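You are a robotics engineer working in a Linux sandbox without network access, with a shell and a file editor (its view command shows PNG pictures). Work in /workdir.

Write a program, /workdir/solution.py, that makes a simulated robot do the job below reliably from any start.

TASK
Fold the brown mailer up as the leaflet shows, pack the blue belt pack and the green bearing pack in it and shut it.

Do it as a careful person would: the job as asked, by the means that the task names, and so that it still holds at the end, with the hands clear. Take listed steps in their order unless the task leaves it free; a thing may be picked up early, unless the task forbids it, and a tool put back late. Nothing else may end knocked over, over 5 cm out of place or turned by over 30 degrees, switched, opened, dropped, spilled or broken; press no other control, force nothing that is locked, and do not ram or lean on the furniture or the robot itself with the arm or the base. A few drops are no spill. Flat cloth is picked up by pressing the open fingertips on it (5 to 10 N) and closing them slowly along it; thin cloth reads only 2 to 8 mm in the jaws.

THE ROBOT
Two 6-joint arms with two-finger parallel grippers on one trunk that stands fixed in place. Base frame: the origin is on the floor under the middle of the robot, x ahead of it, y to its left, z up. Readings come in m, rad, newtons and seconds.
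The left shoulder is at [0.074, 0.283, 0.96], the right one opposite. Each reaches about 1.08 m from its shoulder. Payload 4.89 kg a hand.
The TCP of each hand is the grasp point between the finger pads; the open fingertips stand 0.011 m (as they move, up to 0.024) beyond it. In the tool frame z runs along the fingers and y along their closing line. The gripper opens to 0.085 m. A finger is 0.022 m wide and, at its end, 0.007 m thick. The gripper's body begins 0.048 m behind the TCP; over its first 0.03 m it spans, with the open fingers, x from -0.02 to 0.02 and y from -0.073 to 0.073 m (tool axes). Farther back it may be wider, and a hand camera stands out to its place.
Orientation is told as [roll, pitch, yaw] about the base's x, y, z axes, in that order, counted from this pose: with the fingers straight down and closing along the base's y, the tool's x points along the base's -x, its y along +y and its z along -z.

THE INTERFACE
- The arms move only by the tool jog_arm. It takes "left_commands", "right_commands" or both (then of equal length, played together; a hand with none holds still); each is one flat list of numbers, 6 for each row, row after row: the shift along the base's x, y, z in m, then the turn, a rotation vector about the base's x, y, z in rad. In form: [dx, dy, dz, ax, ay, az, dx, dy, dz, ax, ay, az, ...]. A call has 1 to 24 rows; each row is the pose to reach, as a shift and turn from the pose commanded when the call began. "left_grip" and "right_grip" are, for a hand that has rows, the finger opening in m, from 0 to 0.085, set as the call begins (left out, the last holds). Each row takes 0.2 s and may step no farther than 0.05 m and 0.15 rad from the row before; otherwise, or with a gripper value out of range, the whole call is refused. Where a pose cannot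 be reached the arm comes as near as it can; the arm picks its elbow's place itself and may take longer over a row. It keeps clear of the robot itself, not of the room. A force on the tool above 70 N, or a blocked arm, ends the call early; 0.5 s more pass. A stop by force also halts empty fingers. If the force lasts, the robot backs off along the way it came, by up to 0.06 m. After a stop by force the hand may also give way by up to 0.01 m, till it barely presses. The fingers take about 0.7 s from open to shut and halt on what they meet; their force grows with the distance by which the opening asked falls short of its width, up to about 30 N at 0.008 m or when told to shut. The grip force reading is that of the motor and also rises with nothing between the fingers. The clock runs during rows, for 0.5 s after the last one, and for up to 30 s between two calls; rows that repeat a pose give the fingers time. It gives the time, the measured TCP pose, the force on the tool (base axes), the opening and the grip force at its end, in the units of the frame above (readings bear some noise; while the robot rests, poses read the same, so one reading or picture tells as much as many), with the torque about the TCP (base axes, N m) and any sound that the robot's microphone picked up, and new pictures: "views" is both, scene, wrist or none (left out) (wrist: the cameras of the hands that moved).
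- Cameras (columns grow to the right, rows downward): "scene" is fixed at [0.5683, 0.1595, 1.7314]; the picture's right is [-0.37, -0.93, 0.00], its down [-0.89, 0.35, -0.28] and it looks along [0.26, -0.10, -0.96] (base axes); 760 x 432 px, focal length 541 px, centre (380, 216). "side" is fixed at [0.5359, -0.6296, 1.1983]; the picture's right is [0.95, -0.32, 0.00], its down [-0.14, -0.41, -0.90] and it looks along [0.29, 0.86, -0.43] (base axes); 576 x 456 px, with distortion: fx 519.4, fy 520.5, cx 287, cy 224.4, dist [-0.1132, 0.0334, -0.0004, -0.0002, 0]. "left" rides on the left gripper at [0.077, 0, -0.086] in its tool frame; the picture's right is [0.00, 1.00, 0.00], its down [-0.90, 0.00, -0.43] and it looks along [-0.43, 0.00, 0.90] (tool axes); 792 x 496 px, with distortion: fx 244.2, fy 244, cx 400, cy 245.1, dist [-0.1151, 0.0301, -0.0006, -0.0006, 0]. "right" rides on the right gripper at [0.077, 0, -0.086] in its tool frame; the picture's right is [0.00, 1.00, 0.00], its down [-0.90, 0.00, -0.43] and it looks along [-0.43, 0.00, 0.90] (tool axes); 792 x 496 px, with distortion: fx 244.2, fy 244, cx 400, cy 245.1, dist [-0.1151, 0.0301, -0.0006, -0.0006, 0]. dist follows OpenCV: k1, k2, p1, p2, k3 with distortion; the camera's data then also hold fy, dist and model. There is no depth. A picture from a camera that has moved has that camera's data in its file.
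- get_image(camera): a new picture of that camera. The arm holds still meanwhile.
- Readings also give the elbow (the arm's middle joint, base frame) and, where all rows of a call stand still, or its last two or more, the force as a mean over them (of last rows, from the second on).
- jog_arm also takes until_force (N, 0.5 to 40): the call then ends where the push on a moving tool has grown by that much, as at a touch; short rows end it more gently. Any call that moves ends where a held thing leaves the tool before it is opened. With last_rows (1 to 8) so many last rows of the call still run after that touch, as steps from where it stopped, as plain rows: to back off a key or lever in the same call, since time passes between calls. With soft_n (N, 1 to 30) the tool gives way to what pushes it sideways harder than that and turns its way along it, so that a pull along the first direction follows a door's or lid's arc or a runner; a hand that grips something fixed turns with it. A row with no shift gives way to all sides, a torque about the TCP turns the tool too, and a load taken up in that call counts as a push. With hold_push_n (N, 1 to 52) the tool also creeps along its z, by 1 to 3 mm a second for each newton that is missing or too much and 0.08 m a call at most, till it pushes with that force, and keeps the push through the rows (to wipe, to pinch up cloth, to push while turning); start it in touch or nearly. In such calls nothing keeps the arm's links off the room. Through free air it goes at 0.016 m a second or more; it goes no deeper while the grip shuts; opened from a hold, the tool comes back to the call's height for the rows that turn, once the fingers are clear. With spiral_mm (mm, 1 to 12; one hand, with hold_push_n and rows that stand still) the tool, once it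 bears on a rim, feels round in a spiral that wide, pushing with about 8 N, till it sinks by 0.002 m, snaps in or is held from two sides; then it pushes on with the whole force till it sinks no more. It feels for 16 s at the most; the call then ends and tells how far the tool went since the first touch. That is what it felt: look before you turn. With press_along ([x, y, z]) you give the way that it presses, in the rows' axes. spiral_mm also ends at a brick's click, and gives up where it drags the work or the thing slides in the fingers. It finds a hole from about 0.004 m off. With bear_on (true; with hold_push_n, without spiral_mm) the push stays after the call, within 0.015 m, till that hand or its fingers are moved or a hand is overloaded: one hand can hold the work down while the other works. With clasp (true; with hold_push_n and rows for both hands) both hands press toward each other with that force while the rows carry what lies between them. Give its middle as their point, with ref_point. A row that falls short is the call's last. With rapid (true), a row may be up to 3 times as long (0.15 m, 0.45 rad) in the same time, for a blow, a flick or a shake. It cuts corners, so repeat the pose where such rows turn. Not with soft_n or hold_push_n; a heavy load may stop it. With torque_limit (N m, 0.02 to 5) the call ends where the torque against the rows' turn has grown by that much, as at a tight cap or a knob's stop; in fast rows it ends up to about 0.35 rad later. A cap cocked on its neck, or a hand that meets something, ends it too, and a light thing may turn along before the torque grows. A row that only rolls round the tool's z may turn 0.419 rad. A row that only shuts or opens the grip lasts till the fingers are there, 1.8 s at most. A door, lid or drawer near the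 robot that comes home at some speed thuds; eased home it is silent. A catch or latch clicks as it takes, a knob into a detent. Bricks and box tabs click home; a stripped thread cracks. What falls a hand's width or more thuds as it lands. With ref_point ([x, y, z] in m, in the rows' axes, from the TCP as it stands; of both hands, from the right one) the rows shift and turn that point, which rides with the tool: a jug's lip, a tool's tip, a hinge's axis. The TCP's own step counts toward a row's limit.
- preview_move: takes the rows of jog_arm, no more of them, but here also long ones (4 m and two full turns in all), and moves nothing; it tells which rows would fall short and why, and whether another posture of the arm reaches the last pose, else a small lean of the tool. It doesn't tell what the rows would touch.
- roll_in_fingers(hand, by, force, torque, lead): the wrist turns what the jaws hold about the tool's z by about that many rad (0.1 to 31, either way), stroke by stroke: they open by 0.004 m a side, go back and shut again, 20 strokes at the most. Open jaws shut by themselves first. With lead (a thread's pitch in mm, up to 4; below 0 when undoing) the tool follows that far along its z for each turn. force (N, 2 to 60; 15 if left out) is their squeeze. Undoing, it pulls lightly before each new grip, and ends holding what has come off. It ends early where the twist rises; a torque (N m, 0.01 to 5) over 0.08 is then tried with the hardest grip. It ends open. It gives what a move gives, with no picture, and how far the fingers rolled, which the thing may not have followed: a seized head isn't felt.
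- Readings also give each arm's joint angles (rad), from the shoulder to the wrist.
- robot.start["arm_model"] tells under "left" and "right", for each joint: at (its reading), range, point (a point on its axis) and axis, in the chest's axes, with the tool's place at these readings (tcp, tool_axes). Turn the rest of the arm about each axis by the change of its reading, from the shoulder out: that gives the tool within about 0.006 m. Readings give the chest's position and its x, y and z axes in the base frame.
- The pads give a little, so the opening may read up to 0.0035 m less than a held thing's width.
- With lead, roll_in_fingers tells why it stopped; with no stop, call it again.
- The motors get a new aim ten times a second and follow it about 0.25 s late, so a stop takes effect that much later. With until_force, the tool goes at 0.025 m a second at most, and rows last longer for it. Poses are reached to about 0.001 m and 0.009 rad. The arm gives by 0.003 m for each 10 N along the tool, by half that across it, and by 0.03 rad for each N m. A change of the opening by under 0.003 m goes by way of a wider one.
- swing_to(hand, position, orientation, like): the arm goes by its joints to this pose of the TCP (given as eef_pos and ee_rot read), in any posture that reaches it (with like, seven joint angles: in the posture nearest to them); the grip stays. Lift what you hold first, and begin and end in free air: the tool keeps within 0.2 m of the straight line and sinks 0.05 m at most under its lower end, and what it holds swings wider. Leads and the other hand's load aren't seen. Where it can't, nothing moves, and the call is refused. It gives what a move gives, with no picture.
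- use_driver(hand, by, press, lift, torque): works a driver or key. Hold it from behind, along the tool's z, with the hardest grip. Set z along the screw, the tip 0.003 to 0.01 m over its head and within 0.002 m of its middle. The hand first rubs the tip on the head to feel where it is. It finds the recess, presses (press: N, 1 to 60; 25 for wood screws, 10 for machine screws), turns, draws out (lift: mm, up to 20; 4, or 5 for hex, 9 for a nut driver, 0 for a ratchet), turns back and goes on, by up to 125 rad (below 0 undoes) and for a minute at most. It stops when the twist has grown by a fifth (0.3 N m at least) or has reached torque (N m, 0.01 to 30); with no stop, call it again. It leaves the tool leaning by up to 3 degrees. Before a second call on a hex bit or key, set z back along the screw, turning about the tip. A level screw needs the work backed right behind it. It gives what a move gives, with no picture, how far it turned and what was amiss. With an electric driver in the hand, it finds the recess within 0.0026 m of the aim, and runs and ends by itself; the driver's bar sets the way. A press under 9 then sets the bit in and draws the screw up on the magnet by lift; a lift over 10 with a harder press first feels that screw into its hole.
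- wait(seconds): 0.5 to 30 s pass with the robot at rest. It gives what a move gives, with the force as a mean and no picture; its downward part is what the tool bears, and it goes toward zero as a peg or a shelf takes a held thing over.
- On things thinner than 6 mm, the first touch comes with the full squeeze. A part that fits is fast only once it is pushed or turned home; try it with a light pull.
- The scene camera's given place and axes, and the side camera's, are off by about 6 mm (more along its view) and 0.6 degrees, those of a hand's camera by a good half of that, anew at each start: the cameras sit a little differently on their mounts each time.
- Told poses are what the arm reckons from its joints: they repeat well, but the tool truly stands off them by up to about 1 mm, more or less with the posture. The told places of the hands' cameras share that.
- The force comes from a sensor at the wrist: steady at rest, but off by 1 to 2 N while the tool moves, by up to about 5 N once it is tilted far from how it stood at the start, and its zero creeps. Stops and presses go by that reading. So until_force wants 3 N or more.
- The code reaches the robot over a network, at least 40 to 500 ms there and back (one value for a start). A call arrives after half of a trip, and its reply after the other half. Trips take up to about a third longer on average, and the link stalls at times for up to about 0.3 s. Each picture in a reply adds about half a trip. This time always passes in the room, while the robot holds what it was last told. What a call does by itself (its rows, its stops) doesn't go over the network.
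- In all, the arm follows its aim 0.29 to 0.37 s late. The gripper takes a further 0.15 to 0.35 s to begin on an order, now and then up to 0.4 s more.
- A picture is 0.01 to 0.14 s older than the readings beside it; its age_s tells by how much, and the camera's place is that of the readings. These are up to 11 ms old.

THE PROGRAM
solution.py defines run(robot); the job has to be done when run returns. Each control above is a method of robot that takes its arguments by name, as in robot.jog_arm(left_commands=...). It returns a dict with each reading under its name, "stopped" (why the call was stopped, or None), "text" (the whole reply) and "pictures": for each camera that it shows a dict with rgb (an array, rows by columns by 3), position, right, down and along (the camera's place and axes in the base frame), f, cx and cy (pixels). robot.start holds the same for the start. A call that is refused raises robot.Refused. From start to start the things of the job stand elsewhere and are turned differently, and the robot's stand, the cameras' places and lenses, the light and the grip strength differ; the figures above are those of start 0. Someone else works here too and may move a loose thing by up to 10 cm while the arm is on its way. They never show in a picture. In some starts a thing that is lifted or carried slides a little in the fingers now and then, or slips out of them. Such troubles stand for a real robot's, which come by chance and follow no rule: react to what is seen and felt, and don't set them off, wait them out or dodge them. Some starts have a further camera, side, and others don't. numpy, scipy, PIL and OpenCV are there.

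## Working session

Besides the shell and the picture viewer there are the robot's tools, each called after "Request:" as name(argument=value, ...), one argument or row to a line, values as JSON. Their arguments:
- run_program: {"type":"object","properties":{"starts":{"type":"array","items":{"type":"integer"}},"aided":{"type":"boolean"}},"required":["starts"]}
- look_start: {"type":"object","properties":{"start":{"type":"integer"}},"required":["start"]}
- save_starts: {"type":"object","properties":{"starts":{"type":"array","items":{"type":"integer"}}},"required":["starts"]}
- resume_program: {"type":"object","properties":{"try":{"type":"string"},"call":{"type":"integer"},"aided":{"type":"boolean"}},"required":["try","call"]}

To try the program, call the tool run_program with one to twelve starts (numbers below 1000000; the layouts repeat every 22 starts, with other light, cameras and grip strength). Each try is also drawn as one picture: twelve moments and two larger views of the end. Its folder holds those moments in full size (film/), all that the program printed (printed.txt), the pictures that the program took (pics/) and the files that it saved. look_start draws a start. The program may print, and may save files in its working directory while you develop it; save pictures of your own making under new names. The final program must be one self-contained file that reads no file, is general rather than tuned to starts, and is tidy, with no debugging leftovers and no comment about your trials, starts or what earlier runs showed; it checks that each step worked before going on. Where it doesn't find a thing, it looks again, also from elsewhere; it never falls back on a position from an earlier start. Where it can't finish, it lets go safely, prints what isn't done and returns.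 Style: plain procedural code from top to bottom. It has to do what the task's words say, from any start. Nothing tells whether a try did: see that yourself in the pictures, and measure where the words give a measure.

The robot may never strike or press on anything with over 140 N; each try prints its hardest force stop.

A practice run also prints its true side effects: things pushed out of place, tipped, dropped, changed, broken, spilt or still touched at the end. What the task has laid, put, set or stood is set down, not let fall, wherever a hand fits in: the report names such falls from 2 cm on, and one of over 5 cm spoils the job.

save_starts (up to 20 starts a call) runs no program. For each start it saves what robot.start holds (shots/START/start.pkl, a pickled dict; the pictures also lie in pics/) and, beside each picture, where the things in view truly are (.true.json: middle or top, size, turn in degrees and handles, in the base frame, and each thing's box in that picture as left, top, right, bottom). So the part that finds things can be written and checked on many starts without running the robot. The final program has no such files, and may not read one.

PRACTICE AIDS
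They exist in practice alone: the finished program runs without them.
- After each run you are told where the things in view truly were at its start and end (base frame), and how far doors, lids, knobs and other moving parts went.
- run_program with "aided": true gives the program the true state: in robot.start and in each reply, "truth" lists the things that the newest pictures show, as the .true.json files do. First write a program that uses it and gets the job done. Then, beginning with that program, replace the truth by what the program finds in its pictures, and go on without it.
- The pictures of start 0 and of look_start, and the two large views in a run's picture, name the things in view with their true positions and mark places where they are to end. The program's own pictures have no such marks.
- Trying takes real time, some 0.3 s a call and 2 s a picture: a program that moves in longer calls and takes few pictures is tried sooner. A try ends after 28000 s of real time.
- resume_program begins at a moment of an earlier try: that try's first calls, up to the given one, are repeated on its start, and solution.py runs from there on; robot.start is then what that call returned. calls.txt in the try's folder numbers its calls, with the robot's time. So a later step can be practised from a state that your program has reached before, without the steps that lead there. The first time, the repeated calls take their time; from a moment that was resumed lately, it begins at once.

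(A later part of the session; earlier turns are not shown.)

```bash
cd /workdir; sed -n 1,420p n/d_steps.py
```

```text
# ---------------------------------------------------------------- finding the blank

def find_blank():
    """Find the flat blank roughly, with any camera, from higher up if need be."""
    for attempt in range(3):
        for camera in ('scene',) + HANDS:
            shot, = take(camera)
            q = spot_blank(shot)
            if q is None or not learn_card(shot, q):
                continue
            q, agree, _ = fit_mailer([shot], q, {'x': 20, 'y': 20, 'yaw': 10, 'z': 20}, (16, 10, 6, 4, 3))
            if agree > 0.7:
                S['mailer'] = q
                return shot
        both(lambda h: (vec(450 + 100 * attempt, -SIDE[h] * (450 - 250 * attempt), 1080), DOWN))
    raise GiveUp('the flat mailer was not found')


def calibrate(shots, height_slack):
    """Find how the hand cameras sit on their mounts, and with that where the blank lies."""
    slack = {(h, i): 3 if i < 3 else 0.35 for h in HANDS for i in range(6)}
    guess = {**S['mailer'], **dict.fromkeys(slack, 0.0)}
    return fit_mailer(shots, guess, {**slack, 'x': 20, 'y': 20, 'yaw': 3, 'z': height_slack})[:2]


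def survey():
    """Look at the blank from several sides; find the table's edge and the packs."""
    for _ in range(3):
        first, shots = find_blank(), []
        q = S['mailer']
        for swing in (55, -55):
            both(lambda h: (vec(q['x'] - 70, q['y'] - SIDE[h] * 150, q['z'] + 195), rz(SIDE[h] * swing) @ DOWN), 0)
            shots += take(*HANDS)
        for shot in shots:
            learn_card(shot, q)
        S['mailer'], agree = calibrate(shots, 20)
        edge = find_edge(shots, S['mailer'])
        if agree > 0.7 and edge:
            break
    else:
        raise GiveUp('the mailer and the edge of its table could not be made out')
    if not -135 < wrap(edge[0]) < 45:
        raise GiveUp('the table stands where the arms cannot fold at its edge')
    S['survey'], S['edge'] = (shots, S['mailer']), edge
    for name in PACKS:
        S[name] = find_pack(shots + [first], S['mailer'], name, to_base((0, 100, 0)), 450)


def corner(h, end, gap, z):
    """A shut finger in the corner behind (end 1) or before (end -1) a side panel of the flat blank."""
    s, toward = (-SIDE[h], -170 if h == 'left' else -90) if sideways() else (SIDE[h], -90)
    pose = lambda tilt, z: tip((s * (141 + gap), end * (56 + gap), z), lean(tilt, toward), offset=(11 * end, 7 * s, 0))
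    tilt = next((t for t in range(10, 40, 3) if reach_to_spare(h, pose(t, 110)) > 20), 40)
    return pose(tilt if end > 0 or toward < -90 else 0, z)


def reach_corners(end, gap=5):
    """Bring the fingers down just over two corners, following the blank if it is moved meanwhile."""
    low = False
    for _ in range(8):
        before = S['mailer']
        both(lambda h: corner(h, end, gap, 14 if low else 110), 0)
        look()
        still = np.hypot(S['mailer']['x'] - before['x'], S['mailer']['y'] - before['y']) < (5 if low else 12)
        if low and still:
            return
        if low:
            both(lambda h: here(h, (0, 0, 96)))
            look()
        low = still
    raise GiveUp('the mailer does not lie still')


def feel_table():
    """Touch the table beside the blank, and correct the cameras and the hands by its true height."""
    for gap, allowed in ((5, 1.8), (10, 3.5), (10, 3.5)):
        reach_corners(1, gap)
        heights = {}
        for h in HANDS:
            go(h, corner(h, 1, gap, -12), until_force=3, pause=0)
            p, R = measured(h)
            heights[h] = p[2] + tip_depth(0) * R[2, 2] - 11 * abs(R[2, 0]) - 7 * abs(R[2, 1]) + 0.4
        if abs(heights['left'] - heights['right']) < allowed:
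            break
    else:
        raise GiveUp('the fingers did not get down beside the mailer')
    table, now = np.mean(list(heights.values())), S['mailer']
    for h in HANDS:
        S['sag'][h] = heights[h] - table
        S['aim'][h] = S['aim'][h][0] - vec(0, 0, S['sag'][h]), S['aim'][h][1]
    shots, surveyed = S.pop('survey')
    S['mailer'] = {**surveyed, 'z': table}
    q, _ = calibrate(shots, 0.01)
    S['edge'] = find_edge(shots, q) or S['edge']
    S['mailer'] = {**q, **{k: now[k] + q[k] - surveyed[k] for k in ('x', 'y', 'yaw')}}


def drag_blank(end):
    """With the fingers in two corners, bring the blank square to the table's edge, its front wall over it."""
    goal = STATIONS['walls'] if sideways() else (np.clip(station()[0], -150, -100), INSET, 0)
    poses = [{h: corner(h, end, 0, 0.2) for h in HANDS} for _ in glide(goal)]
    both(lambda h: [pose[h] for pose in poses], step=12)
    both(lambda h: [corner(h, end, 3, 2), corner(h, end, 3, 100)])
    look()


def bring_to_edge():
    """Have the blank lie with its front over the table's edge, where a finger can get under it."""
    for _ in range(4):
        _, inset, skew = station()
        if abs(inset - INSET) < 4 and abs(skew) < 2:
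            return
        end = 1 if inset + 2.6 * abs(skew) > INSET + 2 else -1
        if tip_of('left')[2] > 10:
            reach_corners(end)
            both(lambda h: corner(h, end, 5, 0.2), until_force=8)
        drag_blank(end)
    raise GiveUp("the mailer could not be brought to the table's edge")


# ---------------------------------------------------------------- walls and ears

def raise_back_wall():
    """Tip the blank over the table's edge, slip a finger under the lid and swing the back wall up."""
    tilt, roll = (53, -28) if sideways() else (63, 0)
    under = lambda swing=0: lean(tilt, 180 - swing, -swing) @ rz(-roll)
    holder = lambda x, y, z: tip((x, y, z), lean(52, -90), 60, (11, 0, 0))

    def arc(a):
        swing, gap = 20 * np.clip((a - 30) / 60, 0, 1), np.interp(a, [10, 60, 140], [12, 9, 10])
        point = (-72, 56.5 + 118 * cos(a) + gap * sin(a), 1.5 + 118 * sin(a) - gap * cos(a))
        return tip(point, under(swing))

    go('right', [holder(0, -100, 70), holder(0, -100, 25)], 60, pause=0)
    go('left', tip((-175, 175, 67), under()), pause=0)
    go('right', holder(0, -100, -24), step=8)
    go('left', [tip((-150, 175, 42), under()), tip((-72, 175, 14), under())], step=20, pause=0)
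    go('right', holder(0, -100, 10), step=8, pause=0)
    go('right', [holder(0, -100, 55), holder(-10, -8, 55), holder(-10, -8, 20)], pause=0)
    bear_down('right', 28)
    go('left', [arc(a) for a in range(20, 131, 10)])
    go('left', [arc(a) for a in (135, 140, 143, 146)], pause=2)
    go('left', [arc(a) for a in range(130, 49, -10)] + [tip((-190, 135, 100), under(20)), home('left')])
    ease_off('right', 64)
    go('right', [holder(-10, -8, 50), holder(0, -130, 80), holder(150, -150, 100)])


def base_holder(side, x, y, z):
    return tip((SIDE[side] * x, y, z), lean(7 * sideways(), 90), 40)


def hold_base(h, side):
    """Hold the base down with two fingers, toward one side of it."""
    go(h, [base_holder(h, 200, 5, 130)] + [base_holder(side, 32, *p) for p in ((5, 110), (17, 50), (17, 14))], 40)
    bear_down(h, 25)


def free_base(h, side):
    ease_off(h, 44)
    go(h, [base_holder(side, 32, 10, 50), base_holder(side, 32, 5, 110), home(h)], 0)


def raise_front_wall(side):
    """From under the overhang, swing the front wall up and well past upright, so that it stays."""
    s = SIDE[side]
    finger = lambda x, y, z: tip((s * x, y, z), lean(45, -90))

    def arc(a):
        r, gap = np.interp(a, [0, 90], [50, 42]), np.interp(a, [0, 45, 90, 135, 180], [15, 13, 9, 2, 9])
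        return finger(62, -56.5 - r * cos(a) - gap * sin(a), 1.5 + r * sin(a) - gap * cos(a))

    go('right', [finger(150 * s, -150, 100), finger(62, -150, 40), finger(62, -150, -22), finger(62, -112, -22)], 0)
    go('right', [arc(a) for a in range(10, 161, 10)])
    go('right', [arc(a) for a in range(165, 186, 5)], until_force=12, pause=0)
    away = [finger(62, -120, 60), finger(90, -120, 110), tip((s * 190, -30, 130), lean(20, outward(side)))]
    go('right', [arc(a) for a in range(165, 59, -15)] + away)


def fold_ear(h, side, wall):
    """Push an ear round its crease until it nearly lies on its wall; it springs back to square."""
    s, end, tilt = SIDE[side], (1 if wall == 'back' else -1), S['mailer'][wall]
    up, inward, out = vec(0, end * cos(tilt), sin(tilt)), vec(0, -end * sin(tilt), cos(tilt)), vec(s, 0, 0)
    crease = vec(s * 90, end * 56.5, 1.5) + 24 * up

    def point(a, gap=10):
        return crease + 36 * (cos(a) * out + sin(a) * inward) + gap * (sin(a) * out - cos(a) * inward)

    def hand(a):
        pitch = np.interp(a, [30, 120], [-end * (95 - tilt), 12 * (end > 0)])
        return rx(pitch) @ lean(np.interp(a, [30, 110], [45, 25]), outward(side))

    behind = point(0, 28)
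    go(h, [tip((s * 180, behind[1], 110), hand(0)), tip((s * 175, behind[1], 50), hand(0)), tip(behind, hand(0))], 0)
    go(h, [tip(point(a), hand(a)) for a in np.linspace(0, 160, 12)])
    away = [tip((s * 150, end * 45, 45), hand(60)), tip((s * 180, end * 45, 110), hand(60))]
    go(h, [tip(point(a), hand(a)) for a in np.linspace(145, 60, 6)] + away)


def bend_wing(h, side):
    """Give a wing of the lid a first bend, so that the hand gets past it to the back ear."""
    finger = lambda x, before: tip(on_panel('lid', (SIDE[side] * x, 180, before)), lean(50, outward(side)))
    go(h, [finger(175, 50), finger(165, -22), finger(113, -22), finger(113, 70), finger(180, 70)], 0, step=30)


def fold_ears(h, side):
    fold(lambda: fold_ear(h, side, 'front'), [h], f'the {side} front ear', **{side + ' front ear': 83})
    if S['mailer'][side + ' wing'] < 12:
        bend_wing(h, side)
    fold(lambda: fold_ear(h, side, 'back'), [h], f'the {side} back ear', **{side + ' back ear': 83, side + ' wing': 47})


def lift_side(h, side):
    """From under the overhang, crease a side panel so that it stands off the table."""
    s = SIDE[side]
    finger = lambda x, y, z: tip((s * x, y, z), lean(50, -90))

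    def arc(a):
        gap = np.interp(a, [0, 90], [13, 8])
        return finger(93.3 + 95 * cos(a) + gap * sin(a), np.interp(a, [0, 15], [-46, -40]),
                      1.5 + 95 * sin(a) - gap * cos(a))

    def lift():
        go(h, [finger(190, -90, 100), finger(188, -80, -25), finger(188, -47, -25)], 0)
        go(h, [arc(a) for a in range(0, 81, 10)])
        away = [shifted(arc(20), (0, -45, 0)), shifted(arc(20), (s * 40, -45, 90))]
        go(h, [arc(a) for a in range(70, 19, -10)] + away + [tip((s * 220, -20, 135), lean(15, -90))])

    fold(lift, [h], f'the {side} side', **{side + ' outer': 35})


def turn_mailer(goal):
    """Pinch the front wall and turn the mailer by it to a station."""
    for _ in range(3):
        R = lean(90 - S['mailer']['front'], -90, -180)
        jaws = lambda above: tip(on_panel('front', (32, -90 - above, 1.5)), R)
        go('right', aside())
        go('left', [shifted(jaws(80), (-100, 20, 20)), jaws(80), jaws(0)], 30)
        set_grip('left', 0)
        if opening_of('left') > 1.5:
            move_box('left', goal)
        set_grip('left', 30)
        go('left', [jaws(80), shifted(jaws(80), (-100, 20, 20)), home('left')])
        go('right', home('right'))
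        look()
        if abs(station()[2] - goal[2]) < 6:
            return
    raise GiveUp('the mailer could not be turned')


def right_walls(h):
    """Push the long walls back up, which the folding of their ears has bent outward."""
    for end in (1, -1):
        finger = lambda x, y, z: tip((SIDE[h] * x, end * y, z), rx(-end * 20) @ lean(45, outward(h)))
        go(h, [finger(180, 100, 110), finger(150, 100, 50), finger(76, 100, 42)], 0, pause=0)
        go(h, finger(76, 66, 42), step=12)
        go(h, [finger(76, 100, 42), finger(150, 100, 50), finger(180, 100, 110)], pause=0)
    go(h, home(h))


# ---------------------------------------------------------------- rolling the sides

def hold_ears(h):
    """Pinch the tips of two ears and draw them down, which sets both long walls upright."""
    jaws = lambda x, y, z: tip((SIDE[h] * x, y, z), lean(35, -90))
    for y in (11.5, 14.5, 8.5, 11.5):
        go(h, [jaws(150, -40, 120), jaws(94, -20, 80), jaws(93, y, 27)], 26)
        go(h, jaws(91, y, 27), 0, pause=3)
        go(h, jaws(91, y - 1, 0), step=5, until_force=36)
        _, y, z = tip_of(h)
        go(h, jaws(91, y - 1, z - 1), step=4)
        if z < 14 and opening_of(h) > 1.5:
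            S['mailer'] = {**S['mailer'], 'front': 90.0, 'back': 88.0}
            look(OTHER[h])
            if min(S['mailer']['front'], S['mailer']['back']) > 82:
                return
        free_ears(h)
        S['mailer'] = {**S['mailer'], 'front': 80.0, 'back': 72.0}
        look()
    raise GiveUp('the long walls could not be set upright')


def free_ears(h):
    go(h, [here(h, (0, 0, 2)), here(h, (0, -25, 60)), here(h, (SIDE[h] * 70, -40, 110)), home(h)], 24)


def lean_lid_back(h):
    """Bend the lid back, out of the way of the inner walls and the packs."""
    s, R = SIDE[h], lean(30, -90)
    arc = lambda a: tip((s * 30, 56.5 + 80 * sin(a) - 6 * cos(a), 59.5 + 80 * cos(a) + 6 * sin(a)), R)
    go(h, [tip((s * 150, 0, 170), R), tip((s * 30, 0, 150), R), arc(-10)] + [arc(a) for a in range(0, 101, 10)], 0)
    go(h, [arc(a) for a in range(95, 9, -15)] + [tip((s * 150, 0, 170), R), home(h)])


def inner_wall_point(bend, r):
    """A point r along the inner wall when that is bent so far from the outer wall, and the wall's normal."""
    top = min(0.62 * bend, 45 + 0.25 * bend)
    crease = vec(93.3 - 6.8 * sin(top), 59.5 + 6.8 * cos(top))
    return crease + r * vec(-sin(bend), cos(bend)), vec(cos(bend), sin(bend))


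def wrap_side(h):
    """One open finger raises a side and rolls its inner wall over; then the jaws close on both walls."""
    s = SIDE[h]
    hand = lambda tilt: lean(tilt, outward(h)) @ ry(-15)
    finger = lambda x, z, tilt=48, opening=59: tip((s * x, -4, z), hand(tilt), opening, (0, s * (opening / 2 + 3), -1))
    arc = lambda a: (93.3 + 99 * cos(a) + 4.5 * sin(a), 1.5 + 99 * sin(a) - 4.5 * cos(a))
    go(h, [finger(*p, 48, 30) for p in ((245, 120), (232, 42), (205, 42), arc(30), arc(45))], 30, pause=0)
    path = [finger(*arc(a)) for a in range(50, 91, 10)]
    for bend in range(10, 91, 10):
        point, normal = inner_wall_point(bend, np.interp(bend, [20, 50, 80, 90], [32, 22, 22, 30]))
        path.append(finger(*(point + 4.5 * normal), np.interp(bend, [60, 90], [48, 42])))
    go(h, path, 59)
    for bend in (100, 120, 135, 150, 165):
        point, normal = inner_wall_point(bend, np.interp(bend, [120, 150], [36, 48]))
        inner, outer = point + 1.5 * normal, vec(95.3, np.interp(bend, [120, 150], [24, 11]))
        span, middle = outer - inner, (outer + inner) / 2
        width = np.linalg.norm(span)
        pose = tip((s * middle[0], -4, middle[1]), hand(np.degrees(np.arctan2(-span[1], span[0]))), width)
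        go(h, pose, pause=0)
        if np.linalg.norm(S['reply'][h + '_force']) > 25:
            raise GiveUp(f'the {h} inner wall is caught on its way down')
        go(h, pose, width, pause=2)
    jaws = lambda z, tilt=0: tip((s * 89.5, -4, z), hand(tilt))
    for z in (15, 9, 9):
        go(h, jaws(z), 0, step=3, pause=3)
        for rocking in (jaws(z + 4), jaws(z + 2, 10), jaws(z + 2, -6), jaws(z + 2)):
            if opening_of(h) > 14:
                go(h, rocking, step=3, pause=2)
        if 6 < opening_of(h) < 14:
            return
        set_grip(h, 24)
        go(h, jaws(9))
    raise GiveUp(f'the {h} side did not roll over')


def latch_side(h, ear_hand=None):
    """With the jaws still round the roll, press it down with the palm until its tabs click home."""
    jaws = lambda y, z, tilt: tip((SIDE[h] * 89.5, y, z), lean(tilt, -90))
    set_grip(h, 13)
    go(h, [jaws(12, 27, 30), jaws(34, 34, 48)], step=8)
    go(h, jaws(34, 14, 48), until_force=8, pause=0)
    set_grip(h, 7)
    press(h, 25)
    if ear_hand:
        set_grip(ear_hand, 24)
    for attempt in range(4):
        if attempt:
            press(h, 12, 13)
            press(h, 6, 0)
            press(h, 6, 7.5)
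        press(h, 45 if attempt < 2 else 52, pause=8)
        if S['clicks']:
            press(h, 8, 0)
            return
    raise GiveUp(f'the tabs of the {h} side did not click home')


def roll_side(h, ear_hand=None):
    S['clicks'] = 0
    wrap_side(h)
    latch_side(h, ear_hand)
    square = ('outer', 'top', 'inner', 'front ear', 'back ear')
    S['mailer'] = {**S['mailer'], **{f'{h} {name}': 90.0 for name in square}, 'front': 88.0, 'back': 86.0}


def release_roll(h):
    ease_off(h, 34, (0, -6, 14))
    go(h, [here(h, (0, -35, 50)), here(h, (SIDE[h] * 90, -45, 105)), home(h)])


def slide_onto_table():
    """Slide the box, by its left roll, fully onto the table and midway between the packs."""
    sides = [to_mailer(S[name][1])[0] for name in PACKS if S[name]]
    middle = np.clip(np.mean(sides), -60, 60) if len(sides) == 2 else 0
    along, _, skew = station()
    move_box('left', (np.clip(along + middle, -165, -80), 68, skew), hold_push_n=2, press_along=[0, 0, -1])


# ---------------------------------------------------------------- packing

def seek_pack(name):
    """Where a pack lies now: looked for where it was, then all round, then from elsewhere."""
    views = [(0, 135), (120, 170), (-40, 220)]
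    for attempt, (y, z) in enumerate(views):
        if attempt:
            poses = {h: tip((SIDE[h] * 230, y, z), lean(25, -90)) for h in HANDS}
            move({**poses, 'right': tip((0, y - 390, z), lean(camera=0))} if table_beside() else poses)
        shots = take(*HANDS)
        found = S[name] and find_pack(shots, S['mailer'], name, S[name][1], 190)
        found = found or find_pack(shots + take('scene'), S['mailer'], name, by_edge(station()[0], 190), 450)
        if found:
            S[name] = found
            if attempt:
                both(home)
            return
    raise GiveUp(f'the {name} pack was not found')


def pack_place(name):
    """Middle of a pack and the azimuth of its length, in the mailer's frame."""
    _, place, yaw = S[name]
    return to_mailer(place) * [1, 1, 0], wrap(yaw - S['mailer']['yaw'], 180)


def in_box(name):
    x, y, _ = pack_place(name)[0]
    return abs(x) < 85 and abs(y) < 55


def before_box(name):
    return pack_place(name)[0][1] < -110


def grip_pose(grip, middle, azimuth, height):
    """The hand's pose on a pack that lies so, with the pack's underside at this height."""
    camera = azimuth + grip['camera']
    point = middle + rz(camera) @ vec(grip['shift'], 0, height + grip['low'] + 11 * sin(grip['tilt']))
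    return tip(point, lean(grip['tilt'], camera, camera), grip['width'])
```

```bash
cd /workdir; sed -n 420,830p n/d_steps.py; cat n/z_dev.py
```

```text
def grips_on(name, h, camera, tilt):
    """The ways to use one lean of a hand on a pack, each with its cost.

    A 'stow' grip suits the box, after a 'shift' the pack is gripped anew, and a 'pull' only draws it from behind.
    The blue pack is stowed by its upper half, or the hand's knuckles would wedge between the long walls.
    """
    across = camera % 180 == 0
    depth, width = PACKS[name] if across else PACKS[name][::-1]
    grip = {'hand': h, 'camera': camera, 'tilt': tilt, 'use': 'shift', 'shift': 0, 'low': 3.5, 'width': width,
            'open': min(85, width + (12 if in_box(name) else 22)), 'azimuth': pack_place(name)[1]}
    apart = min(width - 16, 50)
    grips = [(120 + tilt, {**grip, 'use': 'pull', 'shift': -depth / 2 - 19 - tilt / 4, 'width': apart, 'open': apart})]
    if width < 80 and tilt < 45:
        grips += [(30 + tilt + width / 9, grip)] + [(44 + tilt, {**grip, 'shift': depth / 2 - 14})] * across
    if across == (name == 'blue') and not tilt:
        grips.append((0, {**grip, 'use': 'stow', 'low': 8 if across else 3.5}))
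    return grips


def choose_grip(name):
    """The plainest grip on a pack that an arm can reach and that keeps the hand off the mailer."""
    middle, azimuth = pack_place(name)
    choices = []
    for h in ['left'] if table_beside() and not before_box(name) else HANDS:
        detour = 100 * (SIDE[h] * middle[0] < -60 and not before_box(name)) - SIDE[h] * middle[0] / 99
        for camera in range(-270, 91, 90):
            for tilt in (0, 15, 25, 33, 41, 50) if -205 < azimuth + camera < (40 if table_beside() else 25) else ():
                choices += [(cost + detour, grip) for cost, grip in grips_on(name, h, camera, tilt)]
    choices = [grip for _, grip in sorted(choices, key=lambda c: c[0])]
    for margin in (25, 0):
        for grip in choices:
            poses = [over_pack(grip, name, 0)] + ([pulled(grip, name)] if grip['use'] == 'pull' else [])
            if (all(suits_arm(grip['hand'], pose, margin) for pose in poses)
                    and all(clearance(p, grip['open']) > 3 for p in poses + [over_pack(grip, name, 2 * margin)])):
                return grip
    if in_box(name):
        return choices[0]
    raise GiveUp(f'the {name} pack lies where no hand can take it')


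def held_place(name, grip):
    """Like pack_place, but with the azimuth counted from the end that the grip was chosen for."""
    middle, azimuth = pack_place(name)
    return middle, grip['azimuth'] + wrap(azimuth - grip['azimuth'], 180)


def over_pack(grip, name, back):
    p, R = grip_pose(grip, *held_place(name, grip), 3 * in_box(name))
    return p - back * R[:, 2], R


def pulled(grip, name):
    """Where the hand is when it has drawn the pack nearer."""
    way = held_place(name, grip)[1] + grip['camera']
    return shifted(over_pack(grip, name, 0), (85 * cos(way), 85 * sin(way), 0))


def spot_from_above(name, grip, span):
    """Look at a pack from the hand over it. True if it lies about where it was thought to, and within reach."""
    _, place, yaw = S[name]
    S[name] = find_pack(take(grip['hand']), S['mailer'], name, place, span)
    return (S[name] and np.linalg.norm(S[name][1] - place) < 25 and abs(wrap(S[name][2] - yaw, 180)) < 12
            and reach_to_spare(grip['hand'], over_pack(grip, name, 0)) > 6)


def pick_up(name):
    """Come down on a pack, looking at it on the way, and grip it. Gives the grip, or None for a new try."""
    grip = choose_grip(name)
    h = grip['hand']
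    back = next((d for d in (110, 85, 60) if reach_to_spare(h, over_pack(grip, name, d)) > 5), 40)
    hover = over_pack(grip, name, back)
    x, y, _ = to_mailer(hover[0])
    if before_box(name):
        by_way_of = SIDE[h] * 100, -150, 160
    else:
        by_way_of = (-205, min(y, 200), 210) if table_beside() else (SIDE[h] * max(abs(x), 230), min(y, 120), 150)
    way = [] if in_box(name) else [(to_base(by_way_of), hover[1])]
    if table_beside() and h == 'right':
        go('left', shifted(home('left'), (40, 0, 200)))
    go(h, way + [hover], 85)
    if spot_from_above(name, grip, 170):
        go(h, over_pack(grip, name, 32 + 30 * in_box(name)), grip['open'])
        if spot_from_above(name, grip, 130) and go(h, [over_pack(grip, name, d) for d in (20, 0)], until_force=9):
            if grip['use'] == 'pull':
                go(h, pulled(grip, name), step=15)
                go(h, here(h, (0, 0, 45)), pause=0)
                S[name] = find_pack(take(h), S['mailer'], name, S[name][1], 170)
            else:
                set_grip(h, 0)
                if holding(grip):
                    return grip
        go(h, [here(h), here(h), here(h, (0, 0, 70))], grip['open'], pause=0)
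    move({h: way + [home(h)], OTHER[h]: [here(OTHER[h])] * len(way) + [home(OTHER[h])]})
    return None


def holding(grip):
    return -6 < opening_of(grip['hand']) - grip['width'] < 3


def carry(name, grip):
    """Set the pack down in the box or, if the grip does not allow that, beside it for a new grip."""
    h, s, stowing = grip['hand'], SIDE[grip['hand']], grip['use'] == 'stow'
    middle, azimuth = held_place(name, grip)
    camera = azimuth + grip['camera']
    gate = (-20, -190) if before_box(name) else (s * (205 if table_beside() else 225), 25)
    if stowing:
        camera = -90 if name == 'green' else 0 if camera > -90 else -180
    elif table_beside() and middle[1] > 60:
        gate = (-200, 265)
    else:
        camera = np.clip(camera, -130, -50)
    at = lambda x, y, z, a=camera - grip['camera']: grip_pose(grip, vec(x, y, 0), a, z)
    x, y, z = (*gate, -3) if not stowing else (0, -1.5, 4.5) if name == 'blue' else (0, -20, 0)
    if in_box(name):
        path = [at(*middle[:2], 22, azimuth)] + ([] if stowing else [at(0, 0, 75), at(x, y, 75)])
    elif before_box(name):
        path = [at(*middle[:2], 10, azimuth), at(*gate, 10)]
        if stowing:
            path += [at(x, -150, 10), at(x, -145, 75), at(x, y, 75)]
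    else:
        wide = (s * max(s * middle[0], s * gate[0]), min(middle[1], 200))
        if gate[1] > 200:
            wide = (min(middle[0] + 50, gate[0]), gate[1])
        path = [at(*middle[:2], 10, azimuth), at(*wide, 10, azimuth), at(*gate, 10)]
        if stowing:
            path += [at(s * 185, y, 10), at(s * 175, y, 75), at(x, y, 75)]
    if go(h, path + [at(x, y, 22 if stowing else 10)], carrying=True) and holding(grip):
        go(h, at(x, y, z), until_force=4, pause=0, carrying=True)
        if name == 'green' and stowing and tip_of(h)[2] > 16:
            go(h, [at(x, y, 22), at(x, y - 7, 22), at(x, y - 7, z)], until_force=4, pause=0, carrying=True)
    S[name] = (0, to_base((*tip_of(h)[:2], 16)), S['mailer']['yaw'] + camera - grip['camera'])
    go(h, here(h, (0, 0, 0.5)), grip['width'] + (5 if name == 'blue' else 8), pause=3)
    x, y, z = tip_of(h)
    go(h, [here(h, (0, 0, 30)), tip((x, y, max(z + 30, 120)), lean(camera=camera))], pause=0)
    both(home)


def push_blue_back():
    """With two fingers, which also set it straight, push the blue pack back to make room for the green one."""
    (x, y, _), azimuth = pack_place('blue')
    fingers = lambda y, z: tip((np.clip(x, -20, 20), y, z), lean(), 36)
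    start = max(y - 40 - 30 * abs(sin(azimuth)), -41)
    go('left', [fingers(-20, 120), fingers(start, 70), fingers(start, 28)], 36)
    if go('left', fingers(start, 9), until_force=6, pause=0):
        go('left', fingers(-6, 9), step=12)
    go('left', [here('left', (0, -4, 1)), fingers(-16, 110), home('left')])


def lies_right(name):
    (x, y, _), azimuth = pack_place(name)
    length, width = PACKS[name]
    half_x = (length * cos(azimuth) + width * abs(sin(azimuth))) / 2
    half_y = (length * abs(sin(azimuth)) + width * cos(azimuth)) / 2
    return abs(x) + half_x < 78 and (y - half_y > 2 if name == 'blue' else y - half_y > -48 and y + half_y < 12)


def stow(name):
    for _ in range(10):
        if S[name] is None:
            seek_pack(name)
        (x, y, _), azimuth = pack_place(name)
        if in_box(name) and lies_right(name):
            return
        if name == 'blue' and abs(x) < 22 and 25 * abs(sin(azimuth)) - 7 < y < 55 and abs(azimuth) < 25:
            push_blue_back()
        else:
            grip = pick_up(name)
            if grip is None:
                continue
            carry(name, grip)
        look()
        seek_pack(name)
    raise GiveUp(f'the {name} pack could not be laid in the box')


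# ---------------------------------------------------------------- shutting

def on_lid(angle, along, before=0, x=0):
    """A point so far along the lid and before its inner face; the angle counts from upright."""
    return vec(x, 56.5 - along * sin(angle) - before * cos(angle), 59.5 + along * cos(angle) - before * sin(angle))


def lid_angle():
    return S['mailer']['back'] + S['mailer']['lid'] - 90


def hold_box(y):
    """The right hand holds the box down by its right roll."""
    finger = lambda x, z: tip((x, y, z), lean(20, 0, 0), offset=(-11, 0, 0))
    go('right', [finger(150, 120), finger(88, 85), finger(88, 70)], 0)
    bear_down('right', 18)


def free_box():
    ease_off('right')
    go('right', [here('right', (60, 0, 50)), home('right')])


def on_flap(lid, tilt, along):
    """The left jaws on the flap, their tips so far along it from its crease."""
    return tip(on_lid(lid, 109.5) + along * vec(0, -sin(tilt), cos(tilt)), rx(tilt) @ lean(camera=-180))


def take_lid():
    """Raise the lid with open jaws astride its flap, and pinch it."""
    def astride(lid, tilt, depth, gap=0):
        point = on_lid(lid, 161) - depth * vec(0, -sin(tilt), cos(tilt)) - (28.5 - gap) * vec(0, cos(tilt), sin(tilt))
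        return tip(point, rx(tilt) @ lean(camera=-180), 60)

    start = min(lid_angle(), -10)
    tilt = lambda lid: np.interp(lid, [-50, -10], [15, 0])
    approach = [astride(start, tilt(start), depth, 14) for depth in (-40, -25, 20)]
    go('left', [shifted(approach[0], (-120, -60, 10))] + approach[1:], 60)
    go('left', [astride(a, tilt(a), np.interp(a, [-45, -5], [20, 44])) for a in np.linspace(start, 0, 7)])
    go('left', on_flap(0, 0, -12), 24, step=12)
    set_grip('left', 0)
    if not 1.5 < opening_of('left') < 7:
        raise GiveUp('the lid was not caught')


def crease_wings():
    """While the left hand holds the lid, the right one wipes each wing flat; it springs back to square."""
    sweep = ((135, 8), (125, 16), (112, 28), (90, 34), (70, 34), (56, 26), (50, 16))
    ease_off('right')
    go('right', [here('right', (50, -20, 40)), tip((150, -40, 135), lean(65, -90))], pause=0)
    for s in (1, -1):
        finger = lambda x, before: tip(on_lid(0, 74, before, s * x), lean(65, -90), offset=(-11, 0, 0))
        go('right', [finger(145, 75), finger(145, 7)], pause=0)
        go('right', [finger(*p) for p in sweep], step=10)
        go('right', finger(48, 3), until_force=5, pause=0)
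        go('right', [finger(50, 25), finger(56, 45), finger(56, 75)], step=15, pause=0)
    go('right', [tip((150, -40, 135), lean(65, -90)), home('right')])


def crease_flap():
    """Bend the flap far over, then bring the lid forward so that it stays near upright."""
    set_grip('left', 12)
    go('left', on_flap(0, 0, 4), pause=0)
    set_grip('left', 0)
    go('left', [on_flap(a, np.interp(a, [-62, 0], [58, 0]), 4) for a in range(-8, -63, -6)])
    go('left', [on_flap(a, np.interp(a, [-56, 0, 16], [58, 62, 70]), 4) for a in range(-56, 17, 8)])
    go('left', [on_flap(a, 64, 4) for a in (6, -4)], pause=0)
    set_grip('left', 40)
    go('left', [on_flap(-4, 64, 80), tip((-110, -60, 220), rx(30) @ lean(camera=-180)), home('left')])


def shut_lid():
    """One open finger brings the lid down while the other turns the flap in behind the front wall."""
    R = lean(camera=-180)
    rear = lambda y, z: tip((-20, y - 35, z), R, 70)
    behind = lambda lid, below, give=0: rear(*on_lid(lid, 109.5 - below, -1.5)[1:] - vec(0, give))
    start = lid_angle()
    _, y, z = on_lid(start, 109.5)
    go('left', [tip((-170, 30, 225), R), rear(y + 14, max(z + 52, 200)), rear(y + 14, z - 22)], 85)
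    go('left', [behind(a, 22) for a in np.linspace(start, 58, 8)], 78)
    go('left', here('left'), 70, pause=2)
    go('left', [behind(58, 50), behind(58, 76)], step=8)
    go('left', [behind(*p) for p in ((62, 76), (66, 74, 1.5), (72, 70, 3), (77, 67, 3.5), (80, 66, 3.5))], step=4)
    go('left', [behind(83, 56, 2), behind(88, 50)], step=5)
    go('left', rear(-2, 50), until_force=14, pause=0)
    go('left', [rear(-2, 130), tip((-170, -10, 200), R), home('left')])


# ---------------------------------------------------------------- the job

def fold_walls():
    side = 'left' if sideways() else 'right'
    fold(raise_back_wall, ['left'], 'the back wall', back=72, left_wing=18)
    hold_base('left', OTHER[side])
    fold(lambda: raise_front_wall(side), ['right'], 'the front wall', front=80)


def fold_all_ears():
    """Fold the four ears in and lift the left side. A mailer that lies sideways is turned on the way."""
    if sideways():
        fold_ears('right', 'left')
        lift_side('right', 'left')
        go('right', home('right'))
        free_base('left', 'right')
        look()
        turn_mailer(STATIONS['right ears'])
        h = 'right'
    else:
        fold_ears('right', 'right')
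        free_base('left', 'left')
        look()
        h = 'left'
    hold_base(OTHER[h], OTHER[h])
    fold_ears(h, h)
    if h == 'left':
        lift_side(h, h)
    right_walls(h)
    free_base(OTHER[h], OTHER[h])
    look(front=80, back=72)


def prepare_sides():
    if table_beside():
        turn_mailer(STATIONS['left roll'])
    hold_ears('right')
    fold(lambda: lean_lid_back('left'), ['left'], 'the lid', lid=-52)


def roll_left():
    roll_side('left', 'right')
    free_ears('right')
    if table_beside():
        move_box('left', STATIONS['right roll'], hold_push_n=2, press_along=[0, 0, -1])
        press('left', 8)
        go('right', home('right'))
    look('right')


def roll_right():
    lift_side('right', 'right')
    roll_side('right')
    press('left', 50, 7.5, pause=8)
    press('left', 8, 0)
    release_roll('right')
    if not table_beside():
        slide_onto_table()
    release_roll('left')
    look()


def pack_both():
    for name in PACKS:
        stow(name)


def crease_lid():
    hold_box(-42)
    take_lid()
    crease_wings()
    hold_box(-30)
    crease_flap()
    free_box()
    S['mailer'] = {**S['mailer'], 'back': 90.0, 'lid': -5.0, 'flap': 58.0, 'left wing': 90.0, 'right wing': 90.0}
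    look()
    if any(stands_out(S['shots'], S['mailer'], h + ' wing') for h in HANDS):
        raise GiveUp('a wing of the lid would not fold')


def is_shut():
    """Whether the lid is down, with neither its wings nor its flap left outside."""
    S['mailer'] = {**S['mailer'], 'back': 88.0, 'lid': 44.0, 'flap': 55.0}
    if not look(lid=92, flap=90) or lid_angle() < 85:
        return False
    for name in ('left wing', 'right wing', 'flap'):
        if stands_out(S['shots'], S['mailer'], name):
            raise GiveUp(f"the lid's {name} is outside")
    return True


def shut():
    for _ in range(3):
        hold_box(-15)
        shut_lid()
        free_box()
        if is_shut():
            return
    raise GiveUp('the lid would not stay shut')


def let_go():
    """Open the hands and take them up and away."""
    for h in HANDS:
        try:
            S['aim'][h] = measured(h)
            go(h, (S['aim'][h][0] + vec(0, 0, 2), S['aim'][h][1]), min(85, opening_of(h) + 20), pause=3)
            p, R = measured(h)
            S['aim'][h] = p, R
            go(h, [(p - 50 * R[:, 2], R), (p - 50 * R[:, 2] + vec(-20, 0, 70), R)], until_force=15)
        except (GiveUp, S['robot'].Refused):
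            print(f'The {h} hand could not be drawn back.')


def run(robot):
    S.update(robot=robot, reply=robot.start, clicks=0, sag=dict.fromkeys(HANDS, 0.0))
    S['aim'] = {h: measured(h) for h in HANDS}
    undone = 'folded, packed or shut'
    try:
        survey()
        feel_table()
        bring_to_edge()
        fold_walls()
        fold_all_ears()
        prepare_sides()
        roll_left()
        roll_right()
        undone = 'packed or shut'
        pack_both()
        undone = 'shut'
        crease_lid()
        shut()
        print('The mailer is folded, packed and shut.')
    except (GiveUp, robot.Refused) as trouble:
        let_go()
        print(f'The mailer is not {undone}: {trouble}.')

# ======== DEV LAYER ========
import inspect as _insp, pickle as _pk, time as _tm, base64 as _b64
_L=open('log.txt','w'); _D=[]; _T={}; _N=[0]
_NM={'front wall':'front','back wall':'back','lid':'lid','tuck flap':'flap'}
for _h in HANDS: _NM.update({_h+' outer wall':_h+' outer',_h+' wall top':_h+' top',_h+' inner wall':_h+' inner',_h+' front ear':_h+' front ear',_h+' back ear':_h+' back ear',_h+' lid wing':_h+' wing'})
_SH={v:(''.join(w[0] for w in v.split()) if ' ' in v else v) for v in _NM.values()}
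def _log(*a): print(*a,file=_L); _L.flush()
_SKIP={'play','move','go','both','<lambda>','jog_arm','get_image','take','<listcomp>','set_grip','_w','fold','_look','_where','_fp'}
def _where():
    f=[x for x in _insp.stack(0)[1:] if x.function not in _SKIP]
    return f[0].function if f[0].function not in('press','bear_down','ease_off') else f[0].function[:4]+'/'+[x.function for x in f if x.function not in('press','bear_down','ease_off')][0]
def _truth(r):
    T={t['name']:t for t in r.get('truth') or []}; _T.update(T); return T
def _tq(T):
    if 'brown mailer' not in T: return None
    m=T['brown mailer']; a=m['yaw']; A=[(0,0)]; B=[m['centre'][:2]]
    for k,p in {'left outer wall':(-93.3,0),'right outer wall':(93.3,0),'front wall':(0,-56.5),'back wall':(0,56.5)}.items():
        if 'brown mailer '+k in T: A.append(p); B.append(T['brown mailer '+k]['pivot'][:2])
    A=vec(*A); B=1000*vec(*B)
    if len(A)>2:
        a0=A-A.mean(0); b0=B-B.mean(0); a=float(np.clip(np.degrees(np.arctan2((a0[:,0]*b0[:,1]-a0[:,1]*b0[:,0]).sum(),(a0*b0).sum())),a-.5,a+.5))
    return (B-A@rz(a)[:2,:2].T).mean(0),a,m['tilt']
def _tline(T,est=False):
    s=''; t=_tq(T)
    if t and 'mailer' in S: s+='off(%.1f %.1f %.1f t%d)'%(*to_mailer(vec(*t[0],740))[:2],wrap(t[1]-S['mailer']['yaw']),t[2])
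    for k,v in _NM.items():
        if 'brown mailer '+k in T:
            a=T['brown mailer '+k]['now']; e=S['mailer'][v] if est else a
            if abs(e-a)>5 or v in('front','back') or abs(a)>3 and not (80<a<95 and (v.endswith(('ear','outer')) or est)): s+=' %s=%.0f'%(_SH[v],a)+('(%.0f)'%e if abs(e-a)>2.5 else '')
    return s
class _Proxy:
    def __init__(s,r): s.r=r; s.start=r.start; s.Refused=r.Refused; s.seen={}
    def get_image(s,camera,quiet=False):
        r=s.r.get_image(camera=camera); _N[0]+=1; s.seen.update(_truth(r)); p=r['pictures'][camera]
        cv2.imwrite('d%03d_%s.png'%(_N[0],camera),p['rgb'][...,::-1])
        _D.append(dict(n=_N[0],c=camera,cam={k:v for k,v in p.items() if k!='rgb'},truth=r.get('truth'),where=_where(),est=S.get('mailer')))
        _pk.dump(_D,open('data.pkl','wb')); return r
    def jog_arm(s,**k):
        r=s.r.jog_arm(**k); _N[0]+=1; old=S['reply']; S['reply']=r; w=_where(); s.seen={}
        t='#%d %.0fs %s'%(_N[0],r['time_s'],w); hs=[h for h in HANDS if h+'_commands' in k]
        for h in hs: t+=' %s(%.1f %.1f %.1f) F(%.0f %.0f %.0f) w%.1f/%.0f'%(h[0].upper(),*tip_of(h),*(frame()[0].T@vec(*r[h+'_force'])),opening_of(h),r[h+'_grip_force']) if 'mailer' in S else ''
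        x=[l for l in r['text'].split('\n') if not l.startswith(('left_','right_','time_s','chest','stops so far','left joints','right joints'))]
        t+=' '+' | '.join('TOUCH' if 'by as much as was asked' in l else l[:260] for l in x)
        if w in WATCH and _AID:
            s.get_image(hs[0]); t+='  >#%d '%_N[0]+_tline(s.seen)
        _log(t); return r
_fm0=fit_mailer; _AG=[]
def fit_mailer(*a,**k):
    r=_fm0(*a,**k); _AG.append(r); return r
_look0=look
def _look(*a,**k):
    try: ok=_look0(*a,**k)
    finally: _D[-1]['fit']=S['mailer']; _pk.dump(_D,open('data.pkl','wb'))
    _log('   LOOK #%d %s ok=%d a=%.2f (%.0f %.0f %.1f)'%(_N[0],_where(),ok,([r[1] for r in _AG if r[0] is S['mailer']] or [0])[-1],S['mailer']['x'],S['mailer']['y'],S['mailer']['yaw']),_tline(S['robot'].seen,True) if _AID else ' '.join('%s=%.0f'%(_SH[k],S['mailer'][k]) for k in _SH if abs(S['mailer'][k])>4 and (' ' not in k or not 80<S['mailer'][k]<96))); return ok
look=_look
_fp0=find_pack
def _fp(shots,q,name,*a):
    f=_fp0(shots,q,name,*a); t=[v for k,v in _T.items() if k.startswith(name+' b')]
    _log('   PACK',name,len(shots),f and '%.2f (%.0f %.0f) %.0f'%(f[0],*to_mailer(f[1])[:2],wrap(f[2]-S['mailer']['yaw'],180)),t and 'true (%.0f %.0f %.0f) %.0f'%(*to_mailer(1000*vec(*t[0]['centre'])),wrap(t[0]['yaw']-S['mailer']['yaw'],180))); return f
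find_pack=_fp
_cg0=choose_grip
def choose_grip(name):
    g=_cg0(name); _log('   GRIP',g and list(g.values())); return g
_STEPS=[l.strip()[:-2] for l in _insp.getsource(run).split('\n') if l.startswith(' '*8) and l.strip().endswith('()') and 'let_go' not in l] if 0 else STEPNAMES
def _wrapstep(name):
    f=globals()[name]
    def _w():
        global RESUME
        if RESUME:
            if RESUME[0]!=name: return
            S.update(_pk.loads(_b64.b64decode(RESUME[2]))); _N[0]=RESUME[1]; RESUME=None
        st=_b64.b64encode(_pk.dumps({k:v for k,v in S.items() if k not in('robot','shots','survey','reply')}|{'reply':{k:v for k,v in S['reply'].items() if k not in('pictures','truth')}})).decode()
        open('states.txt','a').write('%s %d %s\n'%(name,_N[0],st)); _log('== %s call %d'%(name,_N[0]),'edge %.1f %.1f %.1f'%station() if 'edge' in S else '')
        if name==STOP: raise SystemExit
        f()
    globals()[name]=_w
for _n in _STEPS: _wrapstep(_n)
_run0=run; _lg0=let_go
def let_go():
    import sys; _log('GIVE UP',repr(sys.exc_info()[1]))
    for c in('scene','left','right'): S['robot'].get_image(c)
    _log(_tline(S['robot'].seen)); _lg0()
def run(robot):
    global _AID
    _AID='truth' in robot.start or RESUME is not None and AIDED
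    try: _run0(_Proxy(robot))
    except SystemExit: pass
    except Exception:
        import traceback; _log(traceback.format_exc())
    _log('END cpu %.0f'%_tm.process_time())
```

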